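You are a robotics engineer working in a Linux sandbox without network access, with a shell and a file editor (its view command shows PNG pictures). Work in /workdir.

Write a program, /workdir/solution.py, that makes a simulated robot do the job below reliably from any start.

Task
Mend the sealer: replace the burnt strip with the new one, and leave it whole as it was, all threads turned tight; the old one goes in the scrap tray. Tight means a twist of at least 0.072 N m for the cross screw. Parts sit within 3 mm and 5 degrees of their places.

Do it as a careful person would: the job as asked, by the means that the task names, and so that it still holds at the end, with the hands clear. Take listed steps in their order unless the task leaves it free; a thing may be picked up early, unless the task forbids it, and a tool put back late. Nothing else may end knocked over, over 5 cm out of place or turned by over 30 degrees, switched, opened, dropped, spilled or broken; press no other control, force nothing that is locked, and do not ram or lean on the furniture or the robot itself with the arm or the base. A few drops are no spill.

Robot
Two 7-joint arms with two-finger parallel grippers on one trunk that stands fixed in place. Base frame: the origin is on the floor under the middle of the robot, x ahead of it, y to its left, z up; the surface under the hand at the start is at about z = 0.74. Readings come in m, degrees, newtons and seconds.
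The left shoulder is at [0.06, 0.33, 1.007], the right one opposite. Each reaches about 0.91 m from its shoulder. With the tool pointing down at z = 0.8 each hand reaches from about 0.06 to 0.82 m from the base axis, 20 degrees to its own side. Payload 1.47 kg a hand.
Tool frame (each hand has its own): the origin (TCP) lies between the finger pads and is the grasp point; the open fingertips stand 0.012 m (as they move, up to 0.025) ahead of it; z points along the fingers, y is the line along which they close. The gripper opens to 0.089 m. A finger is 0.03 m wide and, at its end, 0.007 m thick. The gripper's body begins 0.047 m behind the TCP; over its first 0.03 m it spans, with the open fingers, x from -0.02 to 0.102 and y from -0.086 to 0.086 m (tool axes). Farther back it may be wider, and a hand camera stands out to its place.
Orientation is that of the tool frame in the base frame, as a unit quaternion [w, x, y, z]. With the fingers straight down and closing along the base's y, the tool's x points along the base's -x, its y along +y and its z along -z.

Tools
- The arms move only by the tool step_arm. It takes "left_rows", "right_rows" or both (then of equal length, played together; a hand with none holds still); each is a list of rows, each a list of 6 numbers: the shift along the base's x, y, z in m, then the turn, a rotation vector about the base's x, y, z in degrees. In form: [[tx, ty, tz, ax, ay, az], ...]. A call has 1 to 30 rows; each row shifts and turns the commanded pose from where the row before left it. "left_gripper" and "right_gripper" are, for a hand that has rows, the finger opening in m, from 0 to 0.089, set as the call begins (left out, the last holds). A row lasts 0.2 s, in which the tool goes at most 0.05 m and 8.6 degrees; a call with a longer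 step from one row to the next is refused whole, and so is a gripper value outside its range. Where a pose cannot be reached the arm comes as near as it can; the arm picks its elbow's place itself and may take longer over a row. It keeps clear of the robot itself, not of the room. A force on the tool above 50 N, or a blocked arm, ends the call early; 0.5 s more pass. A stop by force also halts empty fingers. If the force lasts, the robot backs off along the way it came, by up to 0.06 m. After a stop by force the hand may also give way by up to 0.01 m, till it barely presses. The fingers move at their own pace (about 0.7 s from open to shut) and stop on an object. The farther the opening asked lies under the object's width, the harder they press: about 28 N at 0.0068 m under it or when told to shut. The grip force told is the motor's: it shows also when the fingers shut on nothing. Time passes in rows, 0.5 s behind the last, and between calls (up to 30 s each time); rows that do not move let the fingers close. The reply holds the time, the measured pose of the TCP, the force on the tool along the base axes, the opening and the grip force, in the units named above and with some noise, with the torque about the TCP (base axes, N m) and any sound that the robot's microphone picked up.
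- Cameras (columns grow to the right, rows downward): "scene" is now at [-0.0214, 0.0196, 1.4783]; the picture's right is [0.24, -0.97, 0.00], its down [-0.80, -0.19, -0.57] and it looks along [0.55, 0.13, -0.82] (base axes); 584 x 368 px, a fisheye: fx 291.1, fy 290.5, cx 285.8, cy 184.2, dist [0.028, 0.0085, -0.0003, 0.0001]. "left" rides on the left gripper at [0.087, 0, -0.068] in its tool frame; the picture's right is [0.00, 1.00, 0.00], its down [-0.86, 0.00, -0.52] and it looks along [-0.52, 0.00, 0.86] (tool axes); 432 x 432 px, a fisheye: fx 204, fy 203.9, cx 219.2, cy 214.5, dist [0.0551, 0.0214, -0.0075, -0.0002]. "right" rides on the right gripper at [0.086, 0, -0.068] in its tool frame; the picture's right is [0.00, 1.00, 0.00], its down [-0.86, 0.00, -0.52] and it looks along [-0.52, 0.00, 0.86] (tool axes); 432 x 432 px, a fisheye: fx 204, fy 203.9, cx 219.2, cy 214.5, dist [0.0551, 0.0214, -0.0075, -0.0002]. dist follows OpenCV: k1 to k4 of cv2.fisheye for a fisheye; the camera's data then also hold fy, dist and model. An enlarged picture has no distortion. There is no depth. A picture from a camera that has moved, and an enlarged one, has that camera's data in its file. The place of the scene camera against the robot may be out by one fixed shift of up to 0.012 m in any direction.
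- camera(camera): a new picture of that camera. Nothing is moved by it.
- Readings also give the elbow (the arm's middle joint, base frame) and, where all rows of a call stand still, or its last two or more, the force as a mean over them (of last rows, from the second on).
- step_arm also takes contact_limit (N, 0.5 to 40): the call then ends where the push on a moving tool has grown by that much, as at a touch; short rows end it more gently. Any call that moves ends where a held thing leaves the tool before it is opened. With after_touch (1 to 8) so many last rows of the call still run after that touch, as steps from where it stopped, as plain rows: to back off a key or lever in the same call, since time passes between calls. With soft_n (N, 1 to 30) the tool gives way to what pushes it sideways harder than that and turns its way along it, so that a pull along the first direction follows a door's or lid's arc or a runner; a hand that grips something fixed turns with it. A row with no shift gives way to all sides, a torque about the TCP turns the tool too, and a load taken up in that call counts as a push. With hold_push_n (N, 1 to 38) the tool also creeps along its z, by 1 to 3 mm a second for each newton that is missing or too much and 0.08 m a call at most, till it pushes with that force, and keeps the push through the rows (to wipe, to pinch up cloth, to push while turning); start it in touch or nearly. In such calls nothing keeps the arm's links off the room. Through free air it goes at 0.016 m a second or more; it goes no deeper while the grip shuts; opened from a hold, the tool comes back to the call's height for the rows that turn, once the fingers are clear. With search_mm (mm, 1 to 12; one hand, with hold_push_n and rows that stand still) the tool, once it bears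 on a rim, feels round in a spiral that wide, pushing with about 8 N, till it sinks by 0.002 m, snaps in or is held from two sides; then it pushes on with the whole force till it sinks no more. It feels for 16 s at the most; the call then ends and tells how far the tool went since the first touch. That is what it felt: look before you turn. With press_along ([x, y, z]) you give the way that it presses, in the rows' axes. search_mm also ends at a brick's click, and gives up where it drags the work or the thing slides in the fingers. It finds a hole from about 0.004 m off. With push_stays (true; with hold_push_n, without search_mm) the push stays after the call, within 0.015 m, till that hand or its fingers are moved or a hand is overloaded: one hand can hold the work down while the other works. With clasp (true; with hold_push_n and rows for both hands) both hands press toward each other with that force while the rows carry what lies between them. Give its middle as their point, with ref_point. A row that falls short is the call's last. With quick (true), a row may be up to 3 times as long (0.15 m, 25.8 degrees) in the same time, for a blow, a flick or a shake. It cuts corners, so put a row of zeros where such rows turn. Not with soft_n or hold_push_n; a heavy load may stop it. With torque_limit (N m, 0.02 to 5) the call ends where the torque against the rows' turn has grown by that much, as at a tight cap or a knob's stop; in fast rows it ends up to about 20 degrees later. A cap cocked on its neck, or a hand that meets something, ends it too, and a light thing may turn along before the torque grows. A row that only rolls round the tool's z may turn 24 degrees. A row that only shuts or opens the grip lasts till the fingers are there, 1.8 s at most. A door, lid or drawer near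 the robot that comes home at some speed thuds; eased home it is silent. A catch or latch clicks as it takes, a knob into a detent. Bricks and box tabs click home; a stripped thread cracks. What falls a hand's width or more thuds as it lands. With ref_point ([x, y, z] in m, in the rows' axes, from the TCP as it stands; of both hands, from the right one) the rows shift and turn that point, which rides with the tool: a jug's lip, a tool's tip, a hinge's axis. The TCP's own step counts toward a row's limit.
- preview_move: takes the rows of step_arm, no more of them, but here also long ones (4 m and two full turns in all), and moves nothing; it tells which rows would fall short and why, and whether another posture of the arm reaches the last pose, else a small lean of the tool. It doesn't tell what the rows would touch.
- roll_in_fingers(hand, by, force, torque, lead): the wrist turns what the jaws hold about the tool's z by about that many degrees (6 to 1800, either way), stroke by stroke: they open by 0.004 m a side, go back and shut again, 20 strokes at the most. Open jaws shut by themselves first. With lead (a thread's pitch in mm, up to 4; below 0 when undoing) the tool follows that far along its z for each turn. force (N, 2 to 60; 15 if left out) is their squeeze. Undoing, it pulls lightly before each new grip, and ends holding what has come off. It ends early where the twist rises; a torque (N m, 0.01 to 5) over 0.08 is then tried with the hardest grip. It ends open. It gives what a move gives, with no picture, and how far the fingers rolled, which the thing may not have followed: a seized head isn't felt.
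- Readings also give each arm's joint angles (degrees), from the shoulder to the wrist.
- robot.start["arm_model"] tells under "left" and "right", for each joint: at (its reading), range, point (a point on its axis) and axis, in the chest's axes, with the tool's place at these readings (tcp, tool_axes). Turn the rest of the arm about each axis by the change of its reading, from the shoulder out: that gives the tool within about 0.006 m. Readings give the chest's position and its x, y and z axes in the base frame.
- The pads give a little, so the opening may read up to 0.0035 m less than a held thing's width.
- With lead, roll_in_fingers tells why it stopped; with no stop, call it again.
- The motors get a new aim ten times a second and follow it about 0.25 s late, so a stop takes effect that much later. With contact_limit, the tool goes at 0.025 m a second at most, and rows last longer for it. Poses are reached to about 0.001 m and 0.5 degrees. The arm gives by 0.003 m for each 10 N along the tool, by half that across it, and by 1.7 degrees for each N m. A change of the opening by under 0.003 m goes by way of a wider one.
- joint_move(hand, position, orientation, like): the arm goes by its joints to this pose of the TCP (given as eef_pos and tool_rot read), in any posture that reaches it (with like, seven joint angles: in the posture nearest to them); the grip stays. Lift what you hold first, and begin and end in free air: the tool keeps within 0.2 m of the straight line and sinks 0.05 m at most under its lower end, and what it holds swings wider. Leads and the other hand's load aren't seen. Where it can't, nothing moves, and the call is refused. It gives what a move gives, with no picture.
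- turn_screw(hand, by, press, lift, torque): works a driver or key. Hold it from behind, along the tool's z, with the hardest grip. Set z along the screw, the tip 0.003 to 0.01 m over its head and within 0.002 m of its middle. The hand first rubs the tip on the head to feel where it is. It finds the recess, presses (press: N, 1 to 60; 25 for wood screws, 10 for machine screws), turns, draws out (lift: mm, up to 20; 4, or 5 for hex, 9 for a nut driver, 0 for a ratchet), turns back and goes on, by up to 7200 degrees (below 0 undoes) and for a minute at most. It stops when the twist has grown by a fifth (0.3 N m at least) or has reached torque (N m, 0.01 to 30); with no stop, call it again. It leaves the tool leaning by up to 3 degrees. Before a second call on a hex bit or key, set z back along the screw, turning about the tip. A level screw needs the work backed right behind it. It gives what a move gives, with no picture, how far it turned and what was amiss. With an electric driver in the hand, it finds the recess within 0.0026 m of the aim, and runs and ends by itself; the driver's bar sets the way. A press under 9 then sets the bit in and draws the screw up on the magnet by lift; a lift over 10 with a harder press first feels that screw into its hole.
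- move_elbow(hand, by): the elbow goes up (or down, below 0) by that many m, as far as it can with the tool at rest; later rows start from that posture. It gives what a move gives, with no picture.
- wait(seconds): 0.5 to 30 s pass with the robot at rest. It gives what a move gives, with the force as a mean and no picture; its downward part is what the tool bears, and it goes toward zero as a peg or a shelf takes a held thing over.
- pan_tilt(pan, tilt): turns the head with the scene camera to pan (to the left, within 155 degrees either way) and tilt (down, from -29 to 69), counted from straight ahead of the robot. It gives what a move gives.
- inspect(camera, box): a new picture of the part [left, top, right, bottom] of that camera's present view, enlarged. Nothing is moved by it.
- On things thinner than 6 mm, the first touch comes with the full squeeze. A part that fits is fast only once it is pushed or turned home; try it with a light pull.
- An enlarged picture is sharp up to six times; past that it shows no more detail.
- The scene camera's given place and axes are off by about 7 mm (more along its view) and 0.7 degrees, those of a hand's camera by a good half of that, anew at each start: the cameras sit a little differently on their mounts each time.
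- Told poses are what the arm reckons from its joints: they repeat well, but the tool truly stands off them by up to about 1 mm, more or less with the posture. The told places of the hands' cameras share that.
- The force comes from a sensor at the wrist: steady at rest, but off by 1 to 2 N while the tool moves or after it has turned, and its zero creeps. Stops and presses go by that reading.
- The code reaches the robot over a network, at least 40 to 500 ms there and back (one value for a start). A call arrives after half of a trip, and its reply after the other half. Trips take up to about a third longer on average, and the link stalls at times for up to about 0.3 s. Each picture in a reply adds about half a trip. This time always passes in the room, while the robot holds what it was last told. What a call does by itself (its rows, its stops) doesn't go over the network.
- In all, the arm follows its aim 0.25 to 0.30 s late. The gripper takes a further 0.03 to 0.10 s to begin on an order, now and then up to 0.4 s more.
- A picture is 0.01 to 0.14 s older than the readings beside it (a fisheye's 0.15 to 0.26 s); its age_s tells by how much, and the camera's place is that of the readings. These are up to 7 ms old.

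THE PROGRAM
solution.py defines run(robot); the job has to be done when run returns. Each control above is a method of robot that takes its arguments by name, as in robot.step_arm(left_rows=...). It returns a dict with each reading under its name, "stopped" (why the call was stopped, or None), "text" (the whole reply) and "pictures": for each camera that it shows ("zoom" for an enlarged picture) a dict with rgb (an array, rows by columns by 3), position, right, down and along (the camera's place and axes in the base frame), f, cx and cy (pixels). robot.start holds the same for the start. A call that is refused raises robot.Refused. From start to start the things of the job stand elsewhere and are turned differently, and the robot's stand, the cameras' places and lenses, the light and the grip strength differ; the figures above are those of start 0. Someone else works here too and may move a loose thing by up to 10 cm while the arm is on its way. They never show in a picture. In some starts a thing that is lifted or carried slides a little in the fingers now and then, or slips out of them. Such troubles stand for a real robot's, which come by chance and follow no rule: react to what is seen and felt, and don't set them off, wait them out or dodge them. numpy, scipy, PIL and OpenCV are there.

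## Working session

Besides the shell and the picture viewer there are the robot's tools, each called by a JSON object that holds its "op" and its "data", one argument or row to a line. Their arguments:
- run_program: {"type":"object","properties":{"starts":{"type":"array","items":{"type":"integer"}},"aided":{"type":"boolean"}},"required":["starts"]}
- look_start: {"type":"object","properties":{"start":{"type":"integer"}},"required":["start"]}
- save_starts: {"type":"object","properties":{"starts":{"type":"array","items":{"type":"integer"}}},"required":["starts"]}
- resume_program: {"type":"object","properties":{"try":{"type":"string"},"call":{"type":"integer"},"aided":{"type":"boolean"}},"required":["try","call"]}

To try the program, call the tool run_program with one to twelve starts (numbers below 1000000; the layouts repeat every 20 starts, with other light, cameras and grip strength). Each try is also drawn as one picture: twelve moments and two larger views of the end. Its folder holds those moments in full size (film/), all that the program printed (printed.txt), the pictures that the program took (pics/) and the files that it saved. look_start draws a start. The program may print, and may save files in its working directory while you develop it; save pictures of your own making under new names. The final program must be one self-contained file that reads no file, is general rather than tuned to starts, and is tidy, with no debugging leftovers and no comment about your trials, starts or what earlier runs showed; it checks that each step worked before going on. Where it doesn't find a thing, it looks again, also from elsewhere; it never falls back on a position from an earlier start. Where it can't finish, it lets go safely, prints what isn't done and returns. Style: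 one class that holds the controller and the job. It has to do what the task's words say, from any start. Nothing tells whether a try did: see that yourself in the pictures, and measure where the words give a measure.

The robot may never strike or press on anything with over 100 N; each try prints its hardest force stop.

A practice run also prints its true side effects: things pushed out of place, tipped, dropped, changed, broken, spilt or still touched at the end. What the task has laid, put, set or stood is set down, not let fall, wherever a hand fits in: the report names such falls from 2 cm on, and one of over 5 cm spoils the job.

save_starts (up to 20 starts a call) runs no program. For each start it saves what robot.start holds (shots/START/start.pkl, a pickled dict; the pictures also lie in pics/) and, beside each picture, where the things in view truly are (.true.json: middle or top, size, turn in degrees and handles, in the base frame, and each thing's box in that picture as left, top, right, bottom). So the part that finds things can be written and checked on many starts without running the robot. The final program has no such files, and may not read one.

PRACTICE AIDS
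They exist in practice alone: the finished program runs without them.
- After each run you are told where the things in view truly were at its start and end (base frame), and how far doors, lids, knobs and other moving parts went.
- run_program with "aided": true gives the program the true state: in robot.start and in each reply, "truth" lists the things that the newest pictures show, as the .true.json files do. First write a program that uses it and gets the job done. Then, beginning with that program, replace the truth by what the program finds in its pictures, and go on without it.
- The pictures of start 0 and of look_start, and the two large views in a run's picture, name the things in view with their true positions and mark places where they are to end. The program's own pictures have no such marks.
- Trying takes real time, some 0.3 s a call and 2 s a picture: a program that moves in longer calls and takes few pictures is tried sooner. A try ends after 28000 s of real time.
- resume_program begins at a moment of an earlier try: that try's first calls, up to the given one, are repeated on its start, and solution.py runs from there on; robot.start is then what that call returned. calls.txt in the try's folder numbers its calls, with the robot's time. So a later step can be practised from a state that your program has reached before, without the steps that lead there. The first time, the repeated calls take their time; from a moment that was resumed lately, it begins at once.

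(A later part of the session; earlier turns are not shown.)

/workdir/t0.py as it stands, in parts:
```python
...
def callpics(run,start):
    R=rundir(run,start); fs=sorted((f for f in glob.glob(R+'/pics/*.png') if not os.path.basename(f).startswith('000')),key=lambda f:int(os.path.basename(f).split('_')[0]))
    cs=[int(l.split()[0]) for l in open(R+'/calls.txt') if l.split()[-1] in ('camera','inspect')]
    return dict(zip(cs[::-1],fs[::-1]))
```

View /tmp/final_screws2.png

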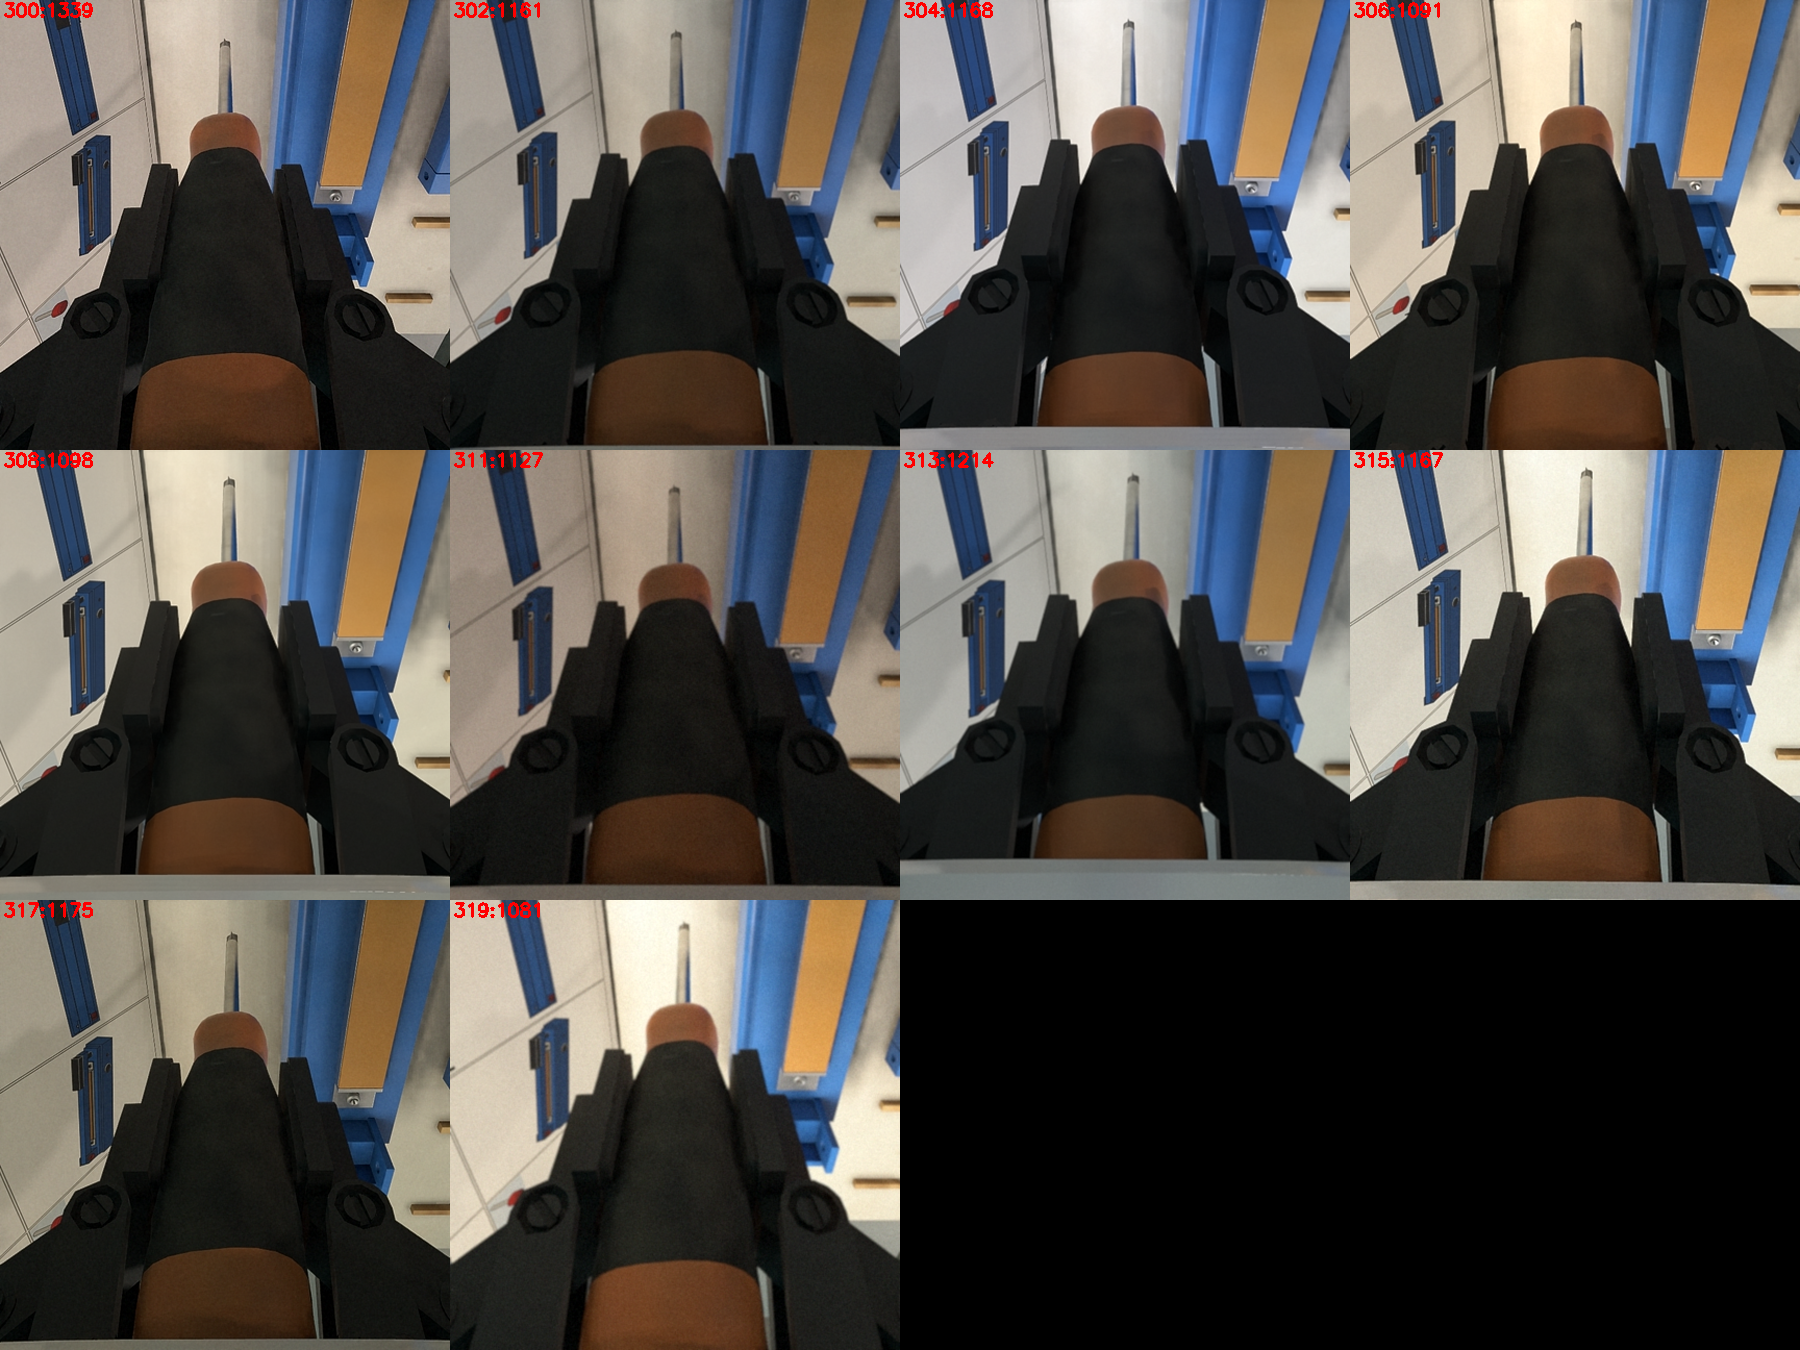

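```bash
cd /workdir; grep -nE "def .*strip|def run|def mend|def work|def do_" solution.py; sed -n '/def mend/,/^    def /p' solution.py | head -60; for s in 300 302 304 306 308 311 313 315 317 319; do echo -n "$s: "; grep "turn_screw" runs/040_start$s/calls.txt | cut -d' ' -f1 | tr '\n' ' '; echo; done; sed -n '/def callpics/,/^def /p' t0.py | head -30
```

```text
506:def strip(colour):
711:    def run(self):
1808:def run(robot):
300: 244 265 286 307 344 365 386 407 427 909 929 949 969 989 1009 1029 1049 1069 1089 1109 1129 1149 1187 1208 1229 1250 1271 1292 1313 
302: 245 266 287 308 329 350 371 408 428 448 468 488 955 975 995 1015 1035 1072 1093 1114 1135 
304: 247 268 289 310 331 352 373 394 431 452 473 922 942 962 982 1002 1022 1042 1079 1100 1121 1142 
306: 245 266 287 308 329 366 386 406 426 885 905 925 945 965 1002 1023 1044 1065 
308: 249 271 292 313 350 372 394 416 868 890 910 930 967 988 1009 1030 1051 1072 
311: 245 266 287 308 329 366 387 409 431 453 900 920 940 960 980 1017 1038 1059 1080 1101 
313: 246 267 288 309 346 367 388 410 862 883 903 924 945 965 985 1005 1025 1045 1125 1146 1167 1188 
315: 245 267 288 309 346 421 441 462 484 940 960 980 1000 1020 1057 1078 1099 1120 1141 
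317: 245 266 287 308 329 366 386 406 427 447 467 929 949 969 989 1009 1029 1049 1086 1107 1128 1149 
319: 242 263 284 305 342 362 382 402 875 895 915 935 955 992 1013 1034 1055 
def callpics(run,start):
    R=rundir(run,start); fs=sorted((f for f in glob.glob(R+'/pics/*.png') if not os.path.basename(f).startswith('000')),key=lambda f:int(os.path.basename(f).split('_')[0]))
    cs=[int(l.split()[0]) for l in open(R+'/calls.txt') if l.split()[-1] in ('camera','inspect')]
    return dict(zip(cs[::-1],fs[::-1]))
```

```bash
cd /workdir; sed -n 711,760p solution.py; cat > /tmp/m.py <<'E'
import sys; sys.path.insert(0,'/workdir')
from t0 import *
P=callpics(40,'319'); ks=[k for k in sorted(P) if 560<=k<=800]
ims=[]
for k in ks:
    im=cv2.resize(cv2.imread(P[k]),(180,180)); cv2.putText(im,str(k),(3,16),0,.6,(0,0,255),2); ims.append(im)
c=11; ims+=[ims[0]*0]*(-len(ims)%c)
cv2.imwrite('/tmp/seq.png',np.vstack([np.hstack(ims[k:k+c]) for k in range(0,len(ims),c)]))
print(len(ks))
E
python3 /tmp/m.py
```

```text
    def run(self):
        steps = self.steps()
        for number, (title, step) in enumerate(steps):
            trouble = self.attempt(title, step)
            if trouble:
                self.let_go()
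                print(f"Gave up: {trouble}. Not done: {'; '.join(title for title, _ in steps[number:])}.")
                return
        print("The sealer is mended.")

    def attempt(self, title, step):
        """Tries a step a few times; gives the last trouble, or None once it has worked."""
        trouble, begun = None, self.reading["time_s"]
        for _ in range(TRIES):
            try:
                if trouble:
                    self.recover()
                step()
                return None
            except (RuntimeError, self.robot.Refused) as error:
                trouble = str(error)
                print(f"Trying to {title}: {trouble}.")
            if self.reading["time_s"] > begun + PATIENCE:
                break
        return trouble

    # ------------------------------------------------------------ the controller

    def call(self, control, **arguments):
        reply = getattr(self.robot, control)(**arguments)
        self.note(reply)
        return reply

    def note(self, reply):
        """Takes in the readings, and notices a thing that has left the fingers."""
        self.reading.update({key: value for key, value in reply.items() if key != "pictures"})
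        for hand in SIDE:
            if hand + "_eef_pos" in reply:
                pose = shift(*reply[hand + "_eef_pos"] + self.offset[hand])
                pose[:3, :3] = Rotation.from_quat(np.roll(reply[hand + "_tool_rot"], -1)).as_matrix()
                self.set_tool(hand, pose)
                thing = self.held(hand)
                if thing and self.opening(hand) < 0.45 * thing.width:
                    self.lose(thing)

    def set_tool(self, hand, pose):
        self.tool[hand] = pose
        thing = self.held(hand)
        if thing:
            thing.pose = pose @ inv(thing.grip)
98
```

View /tmp/seq.png

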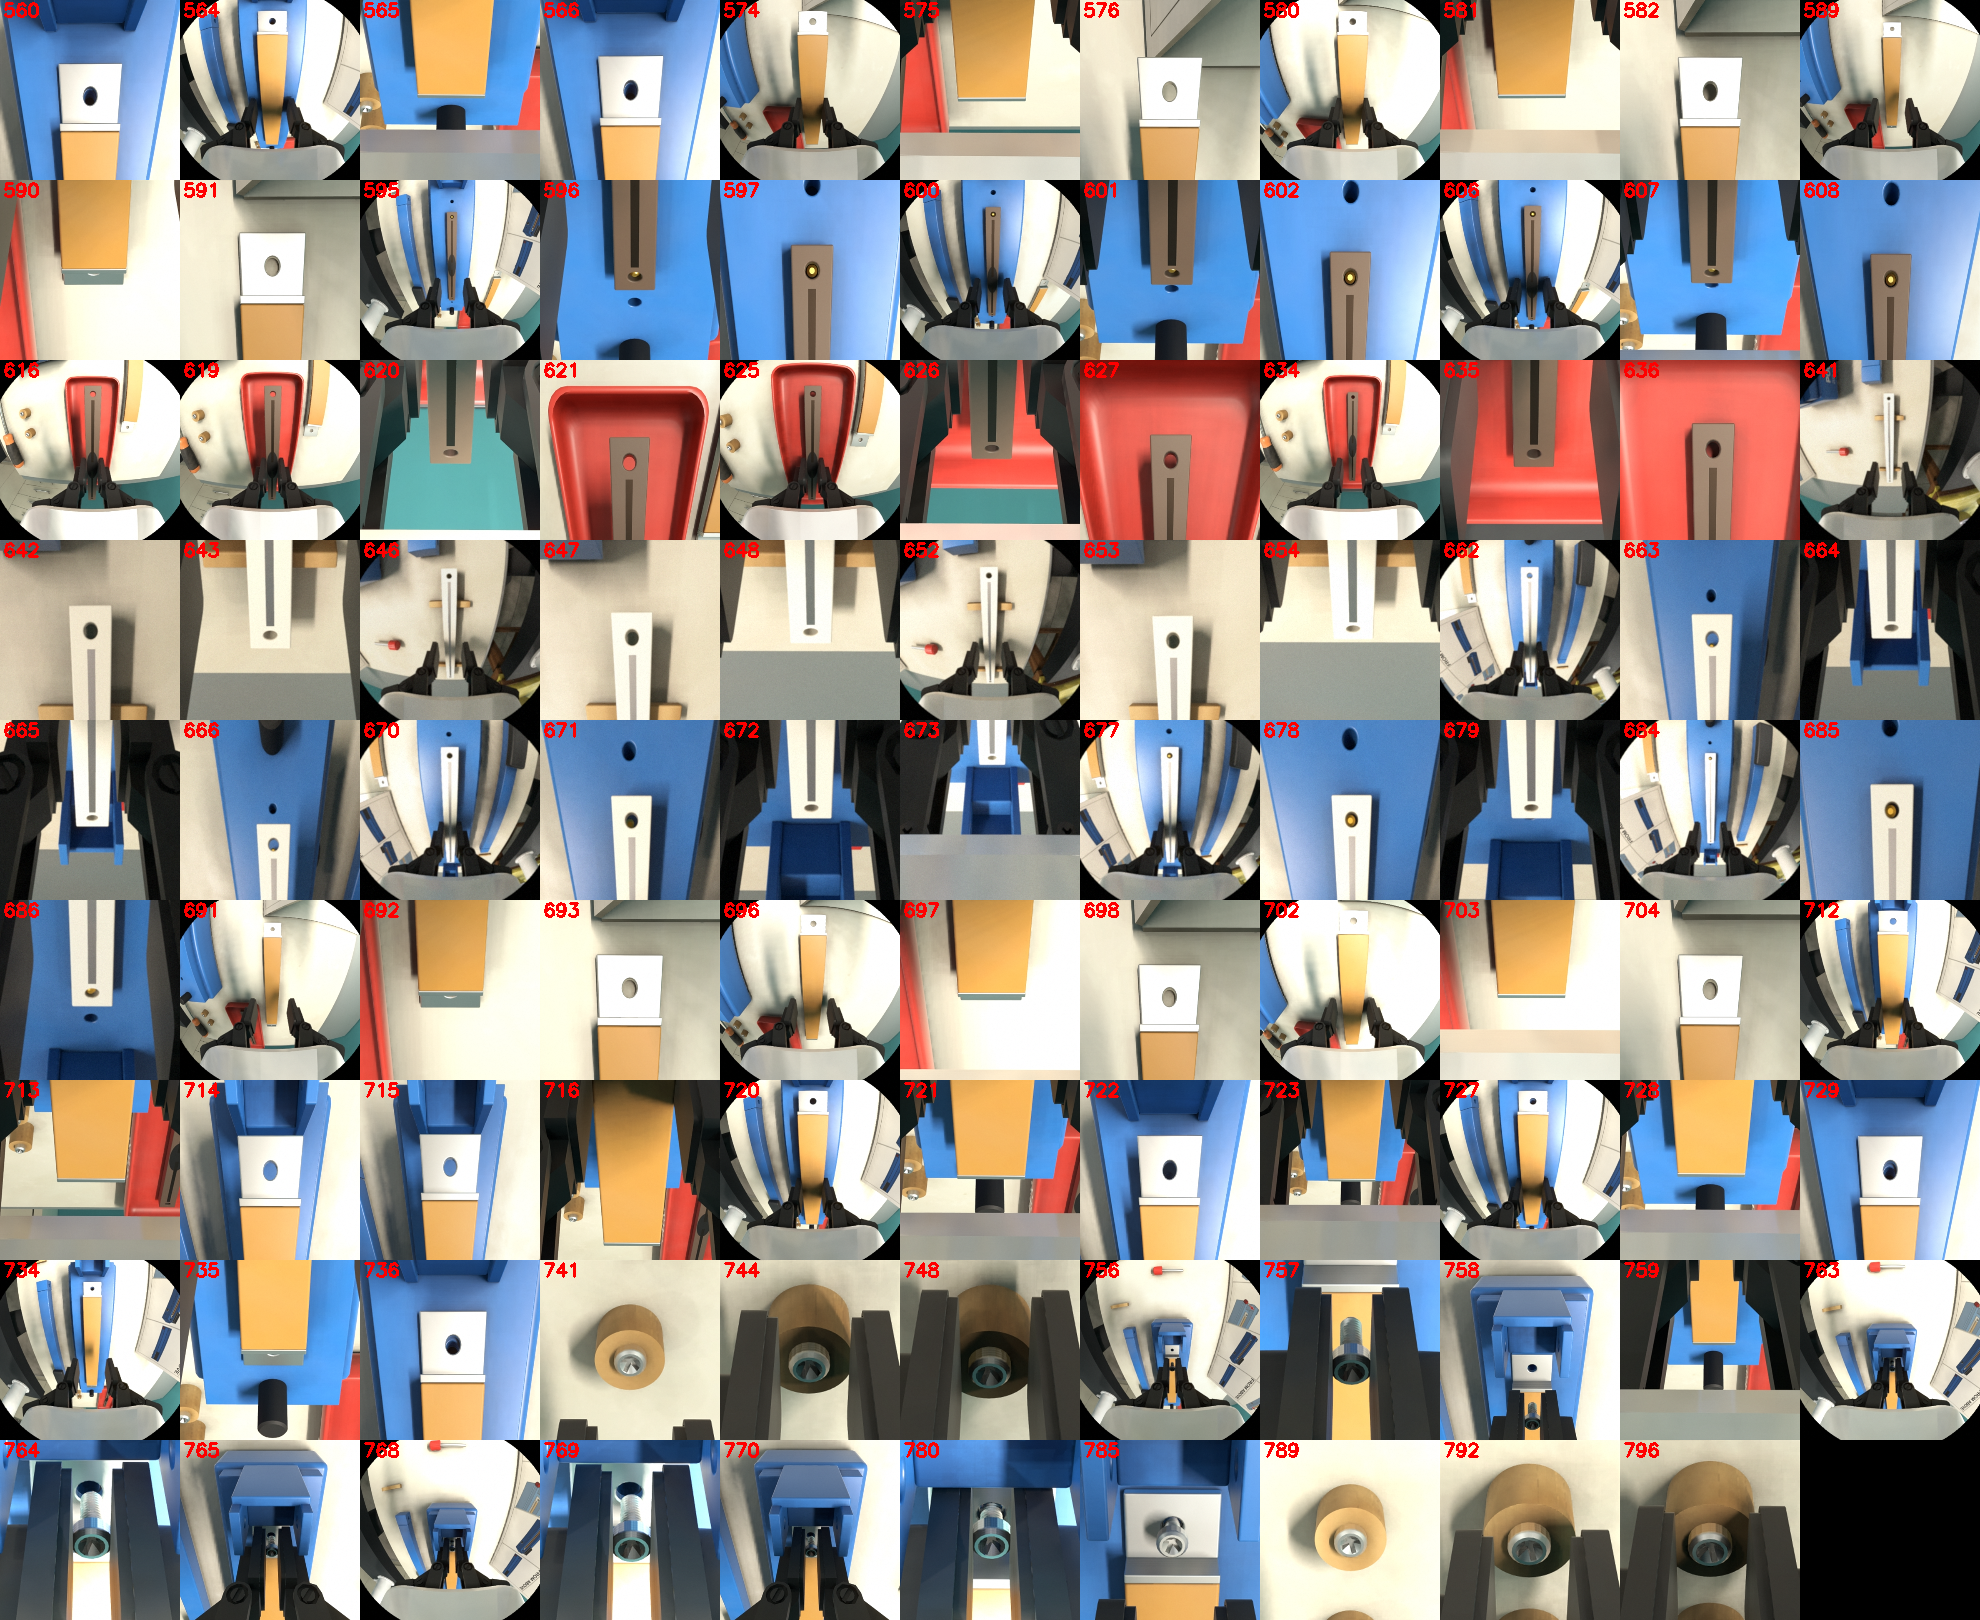

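```bash
cd /workdir; cat > /tmp/m2.py <<'E'
import sys; sys.path.insert(0,'/workdir')
from t0 import *
def small(f):
    a=cv2.resize(cv2.imread(f),(32,32),interpolation=cv2.INTER_AREA).astype(float); a-=a.mean((0,1)); return a/np.linalg.norm(a)
R=callpics(40,'319'); r1,r2=small(R[685]),small(R[686])
ims=[]
for s in '300 302 304 306 308 311 313 315 317 319'.split():
    P=callpics(40,s); ks=[k for k in sorted(P) if 600<=k<=860 and k+1 in P]
    k=max(ks,key=lambda k:(small(P[k])*r1).sum()+(small(P[k+1])*r2).sum())
    for j in (k,k+1):
        im=cv2.resize(cv2.imread(P[j]),(300,300)); cv2.putText(im,f'{s}:{j}',(3,16),0,.6,(0,0,255),2); ims.append(im)
c=6; ims+=[ims[0]*0]*(-len(ims)%c)
cv2.imwrite('/tmp/strips.png',np.vstack([np.hstack(ims[k:k+c]) for k in range(0,len(ims),c)]))
E
python3 /tmp/m2.py
```

```text
(no output)
```

View /tmp/strips.png

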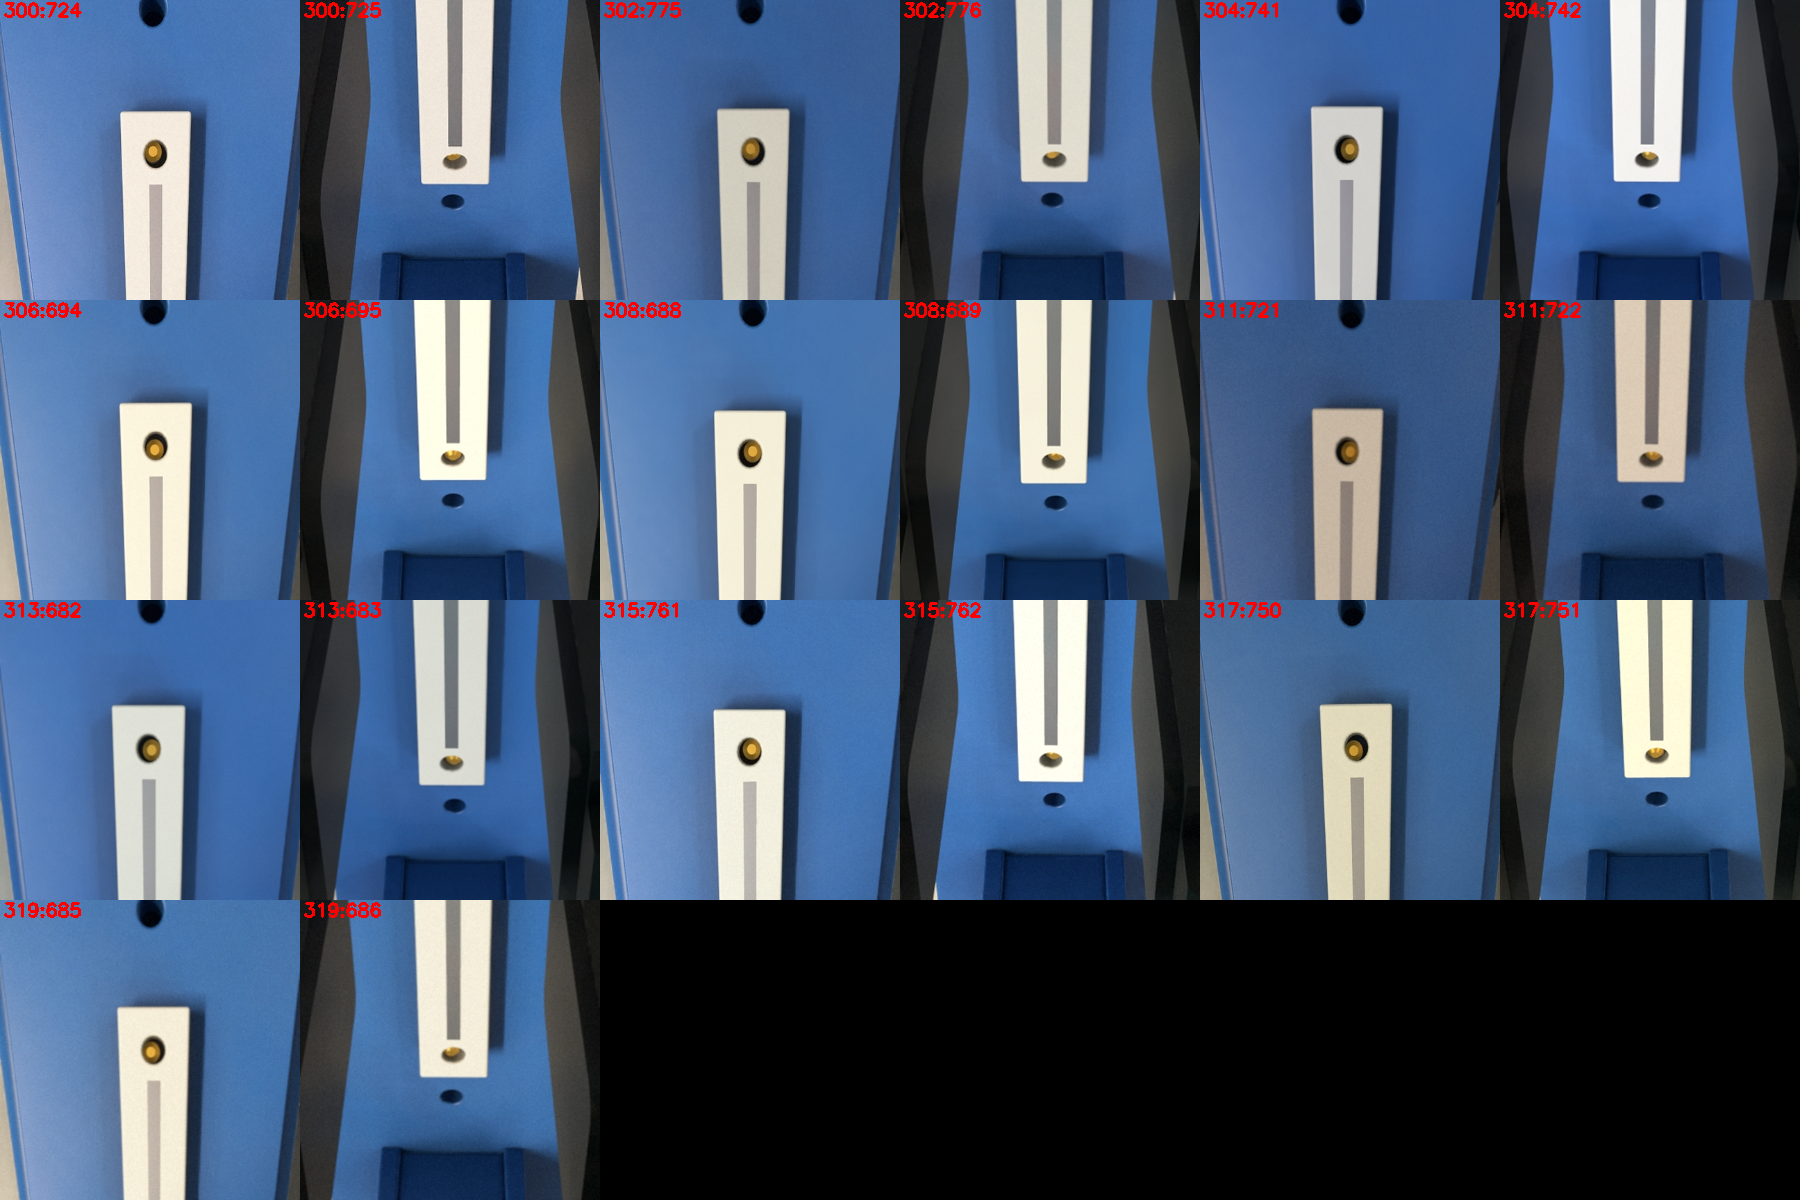

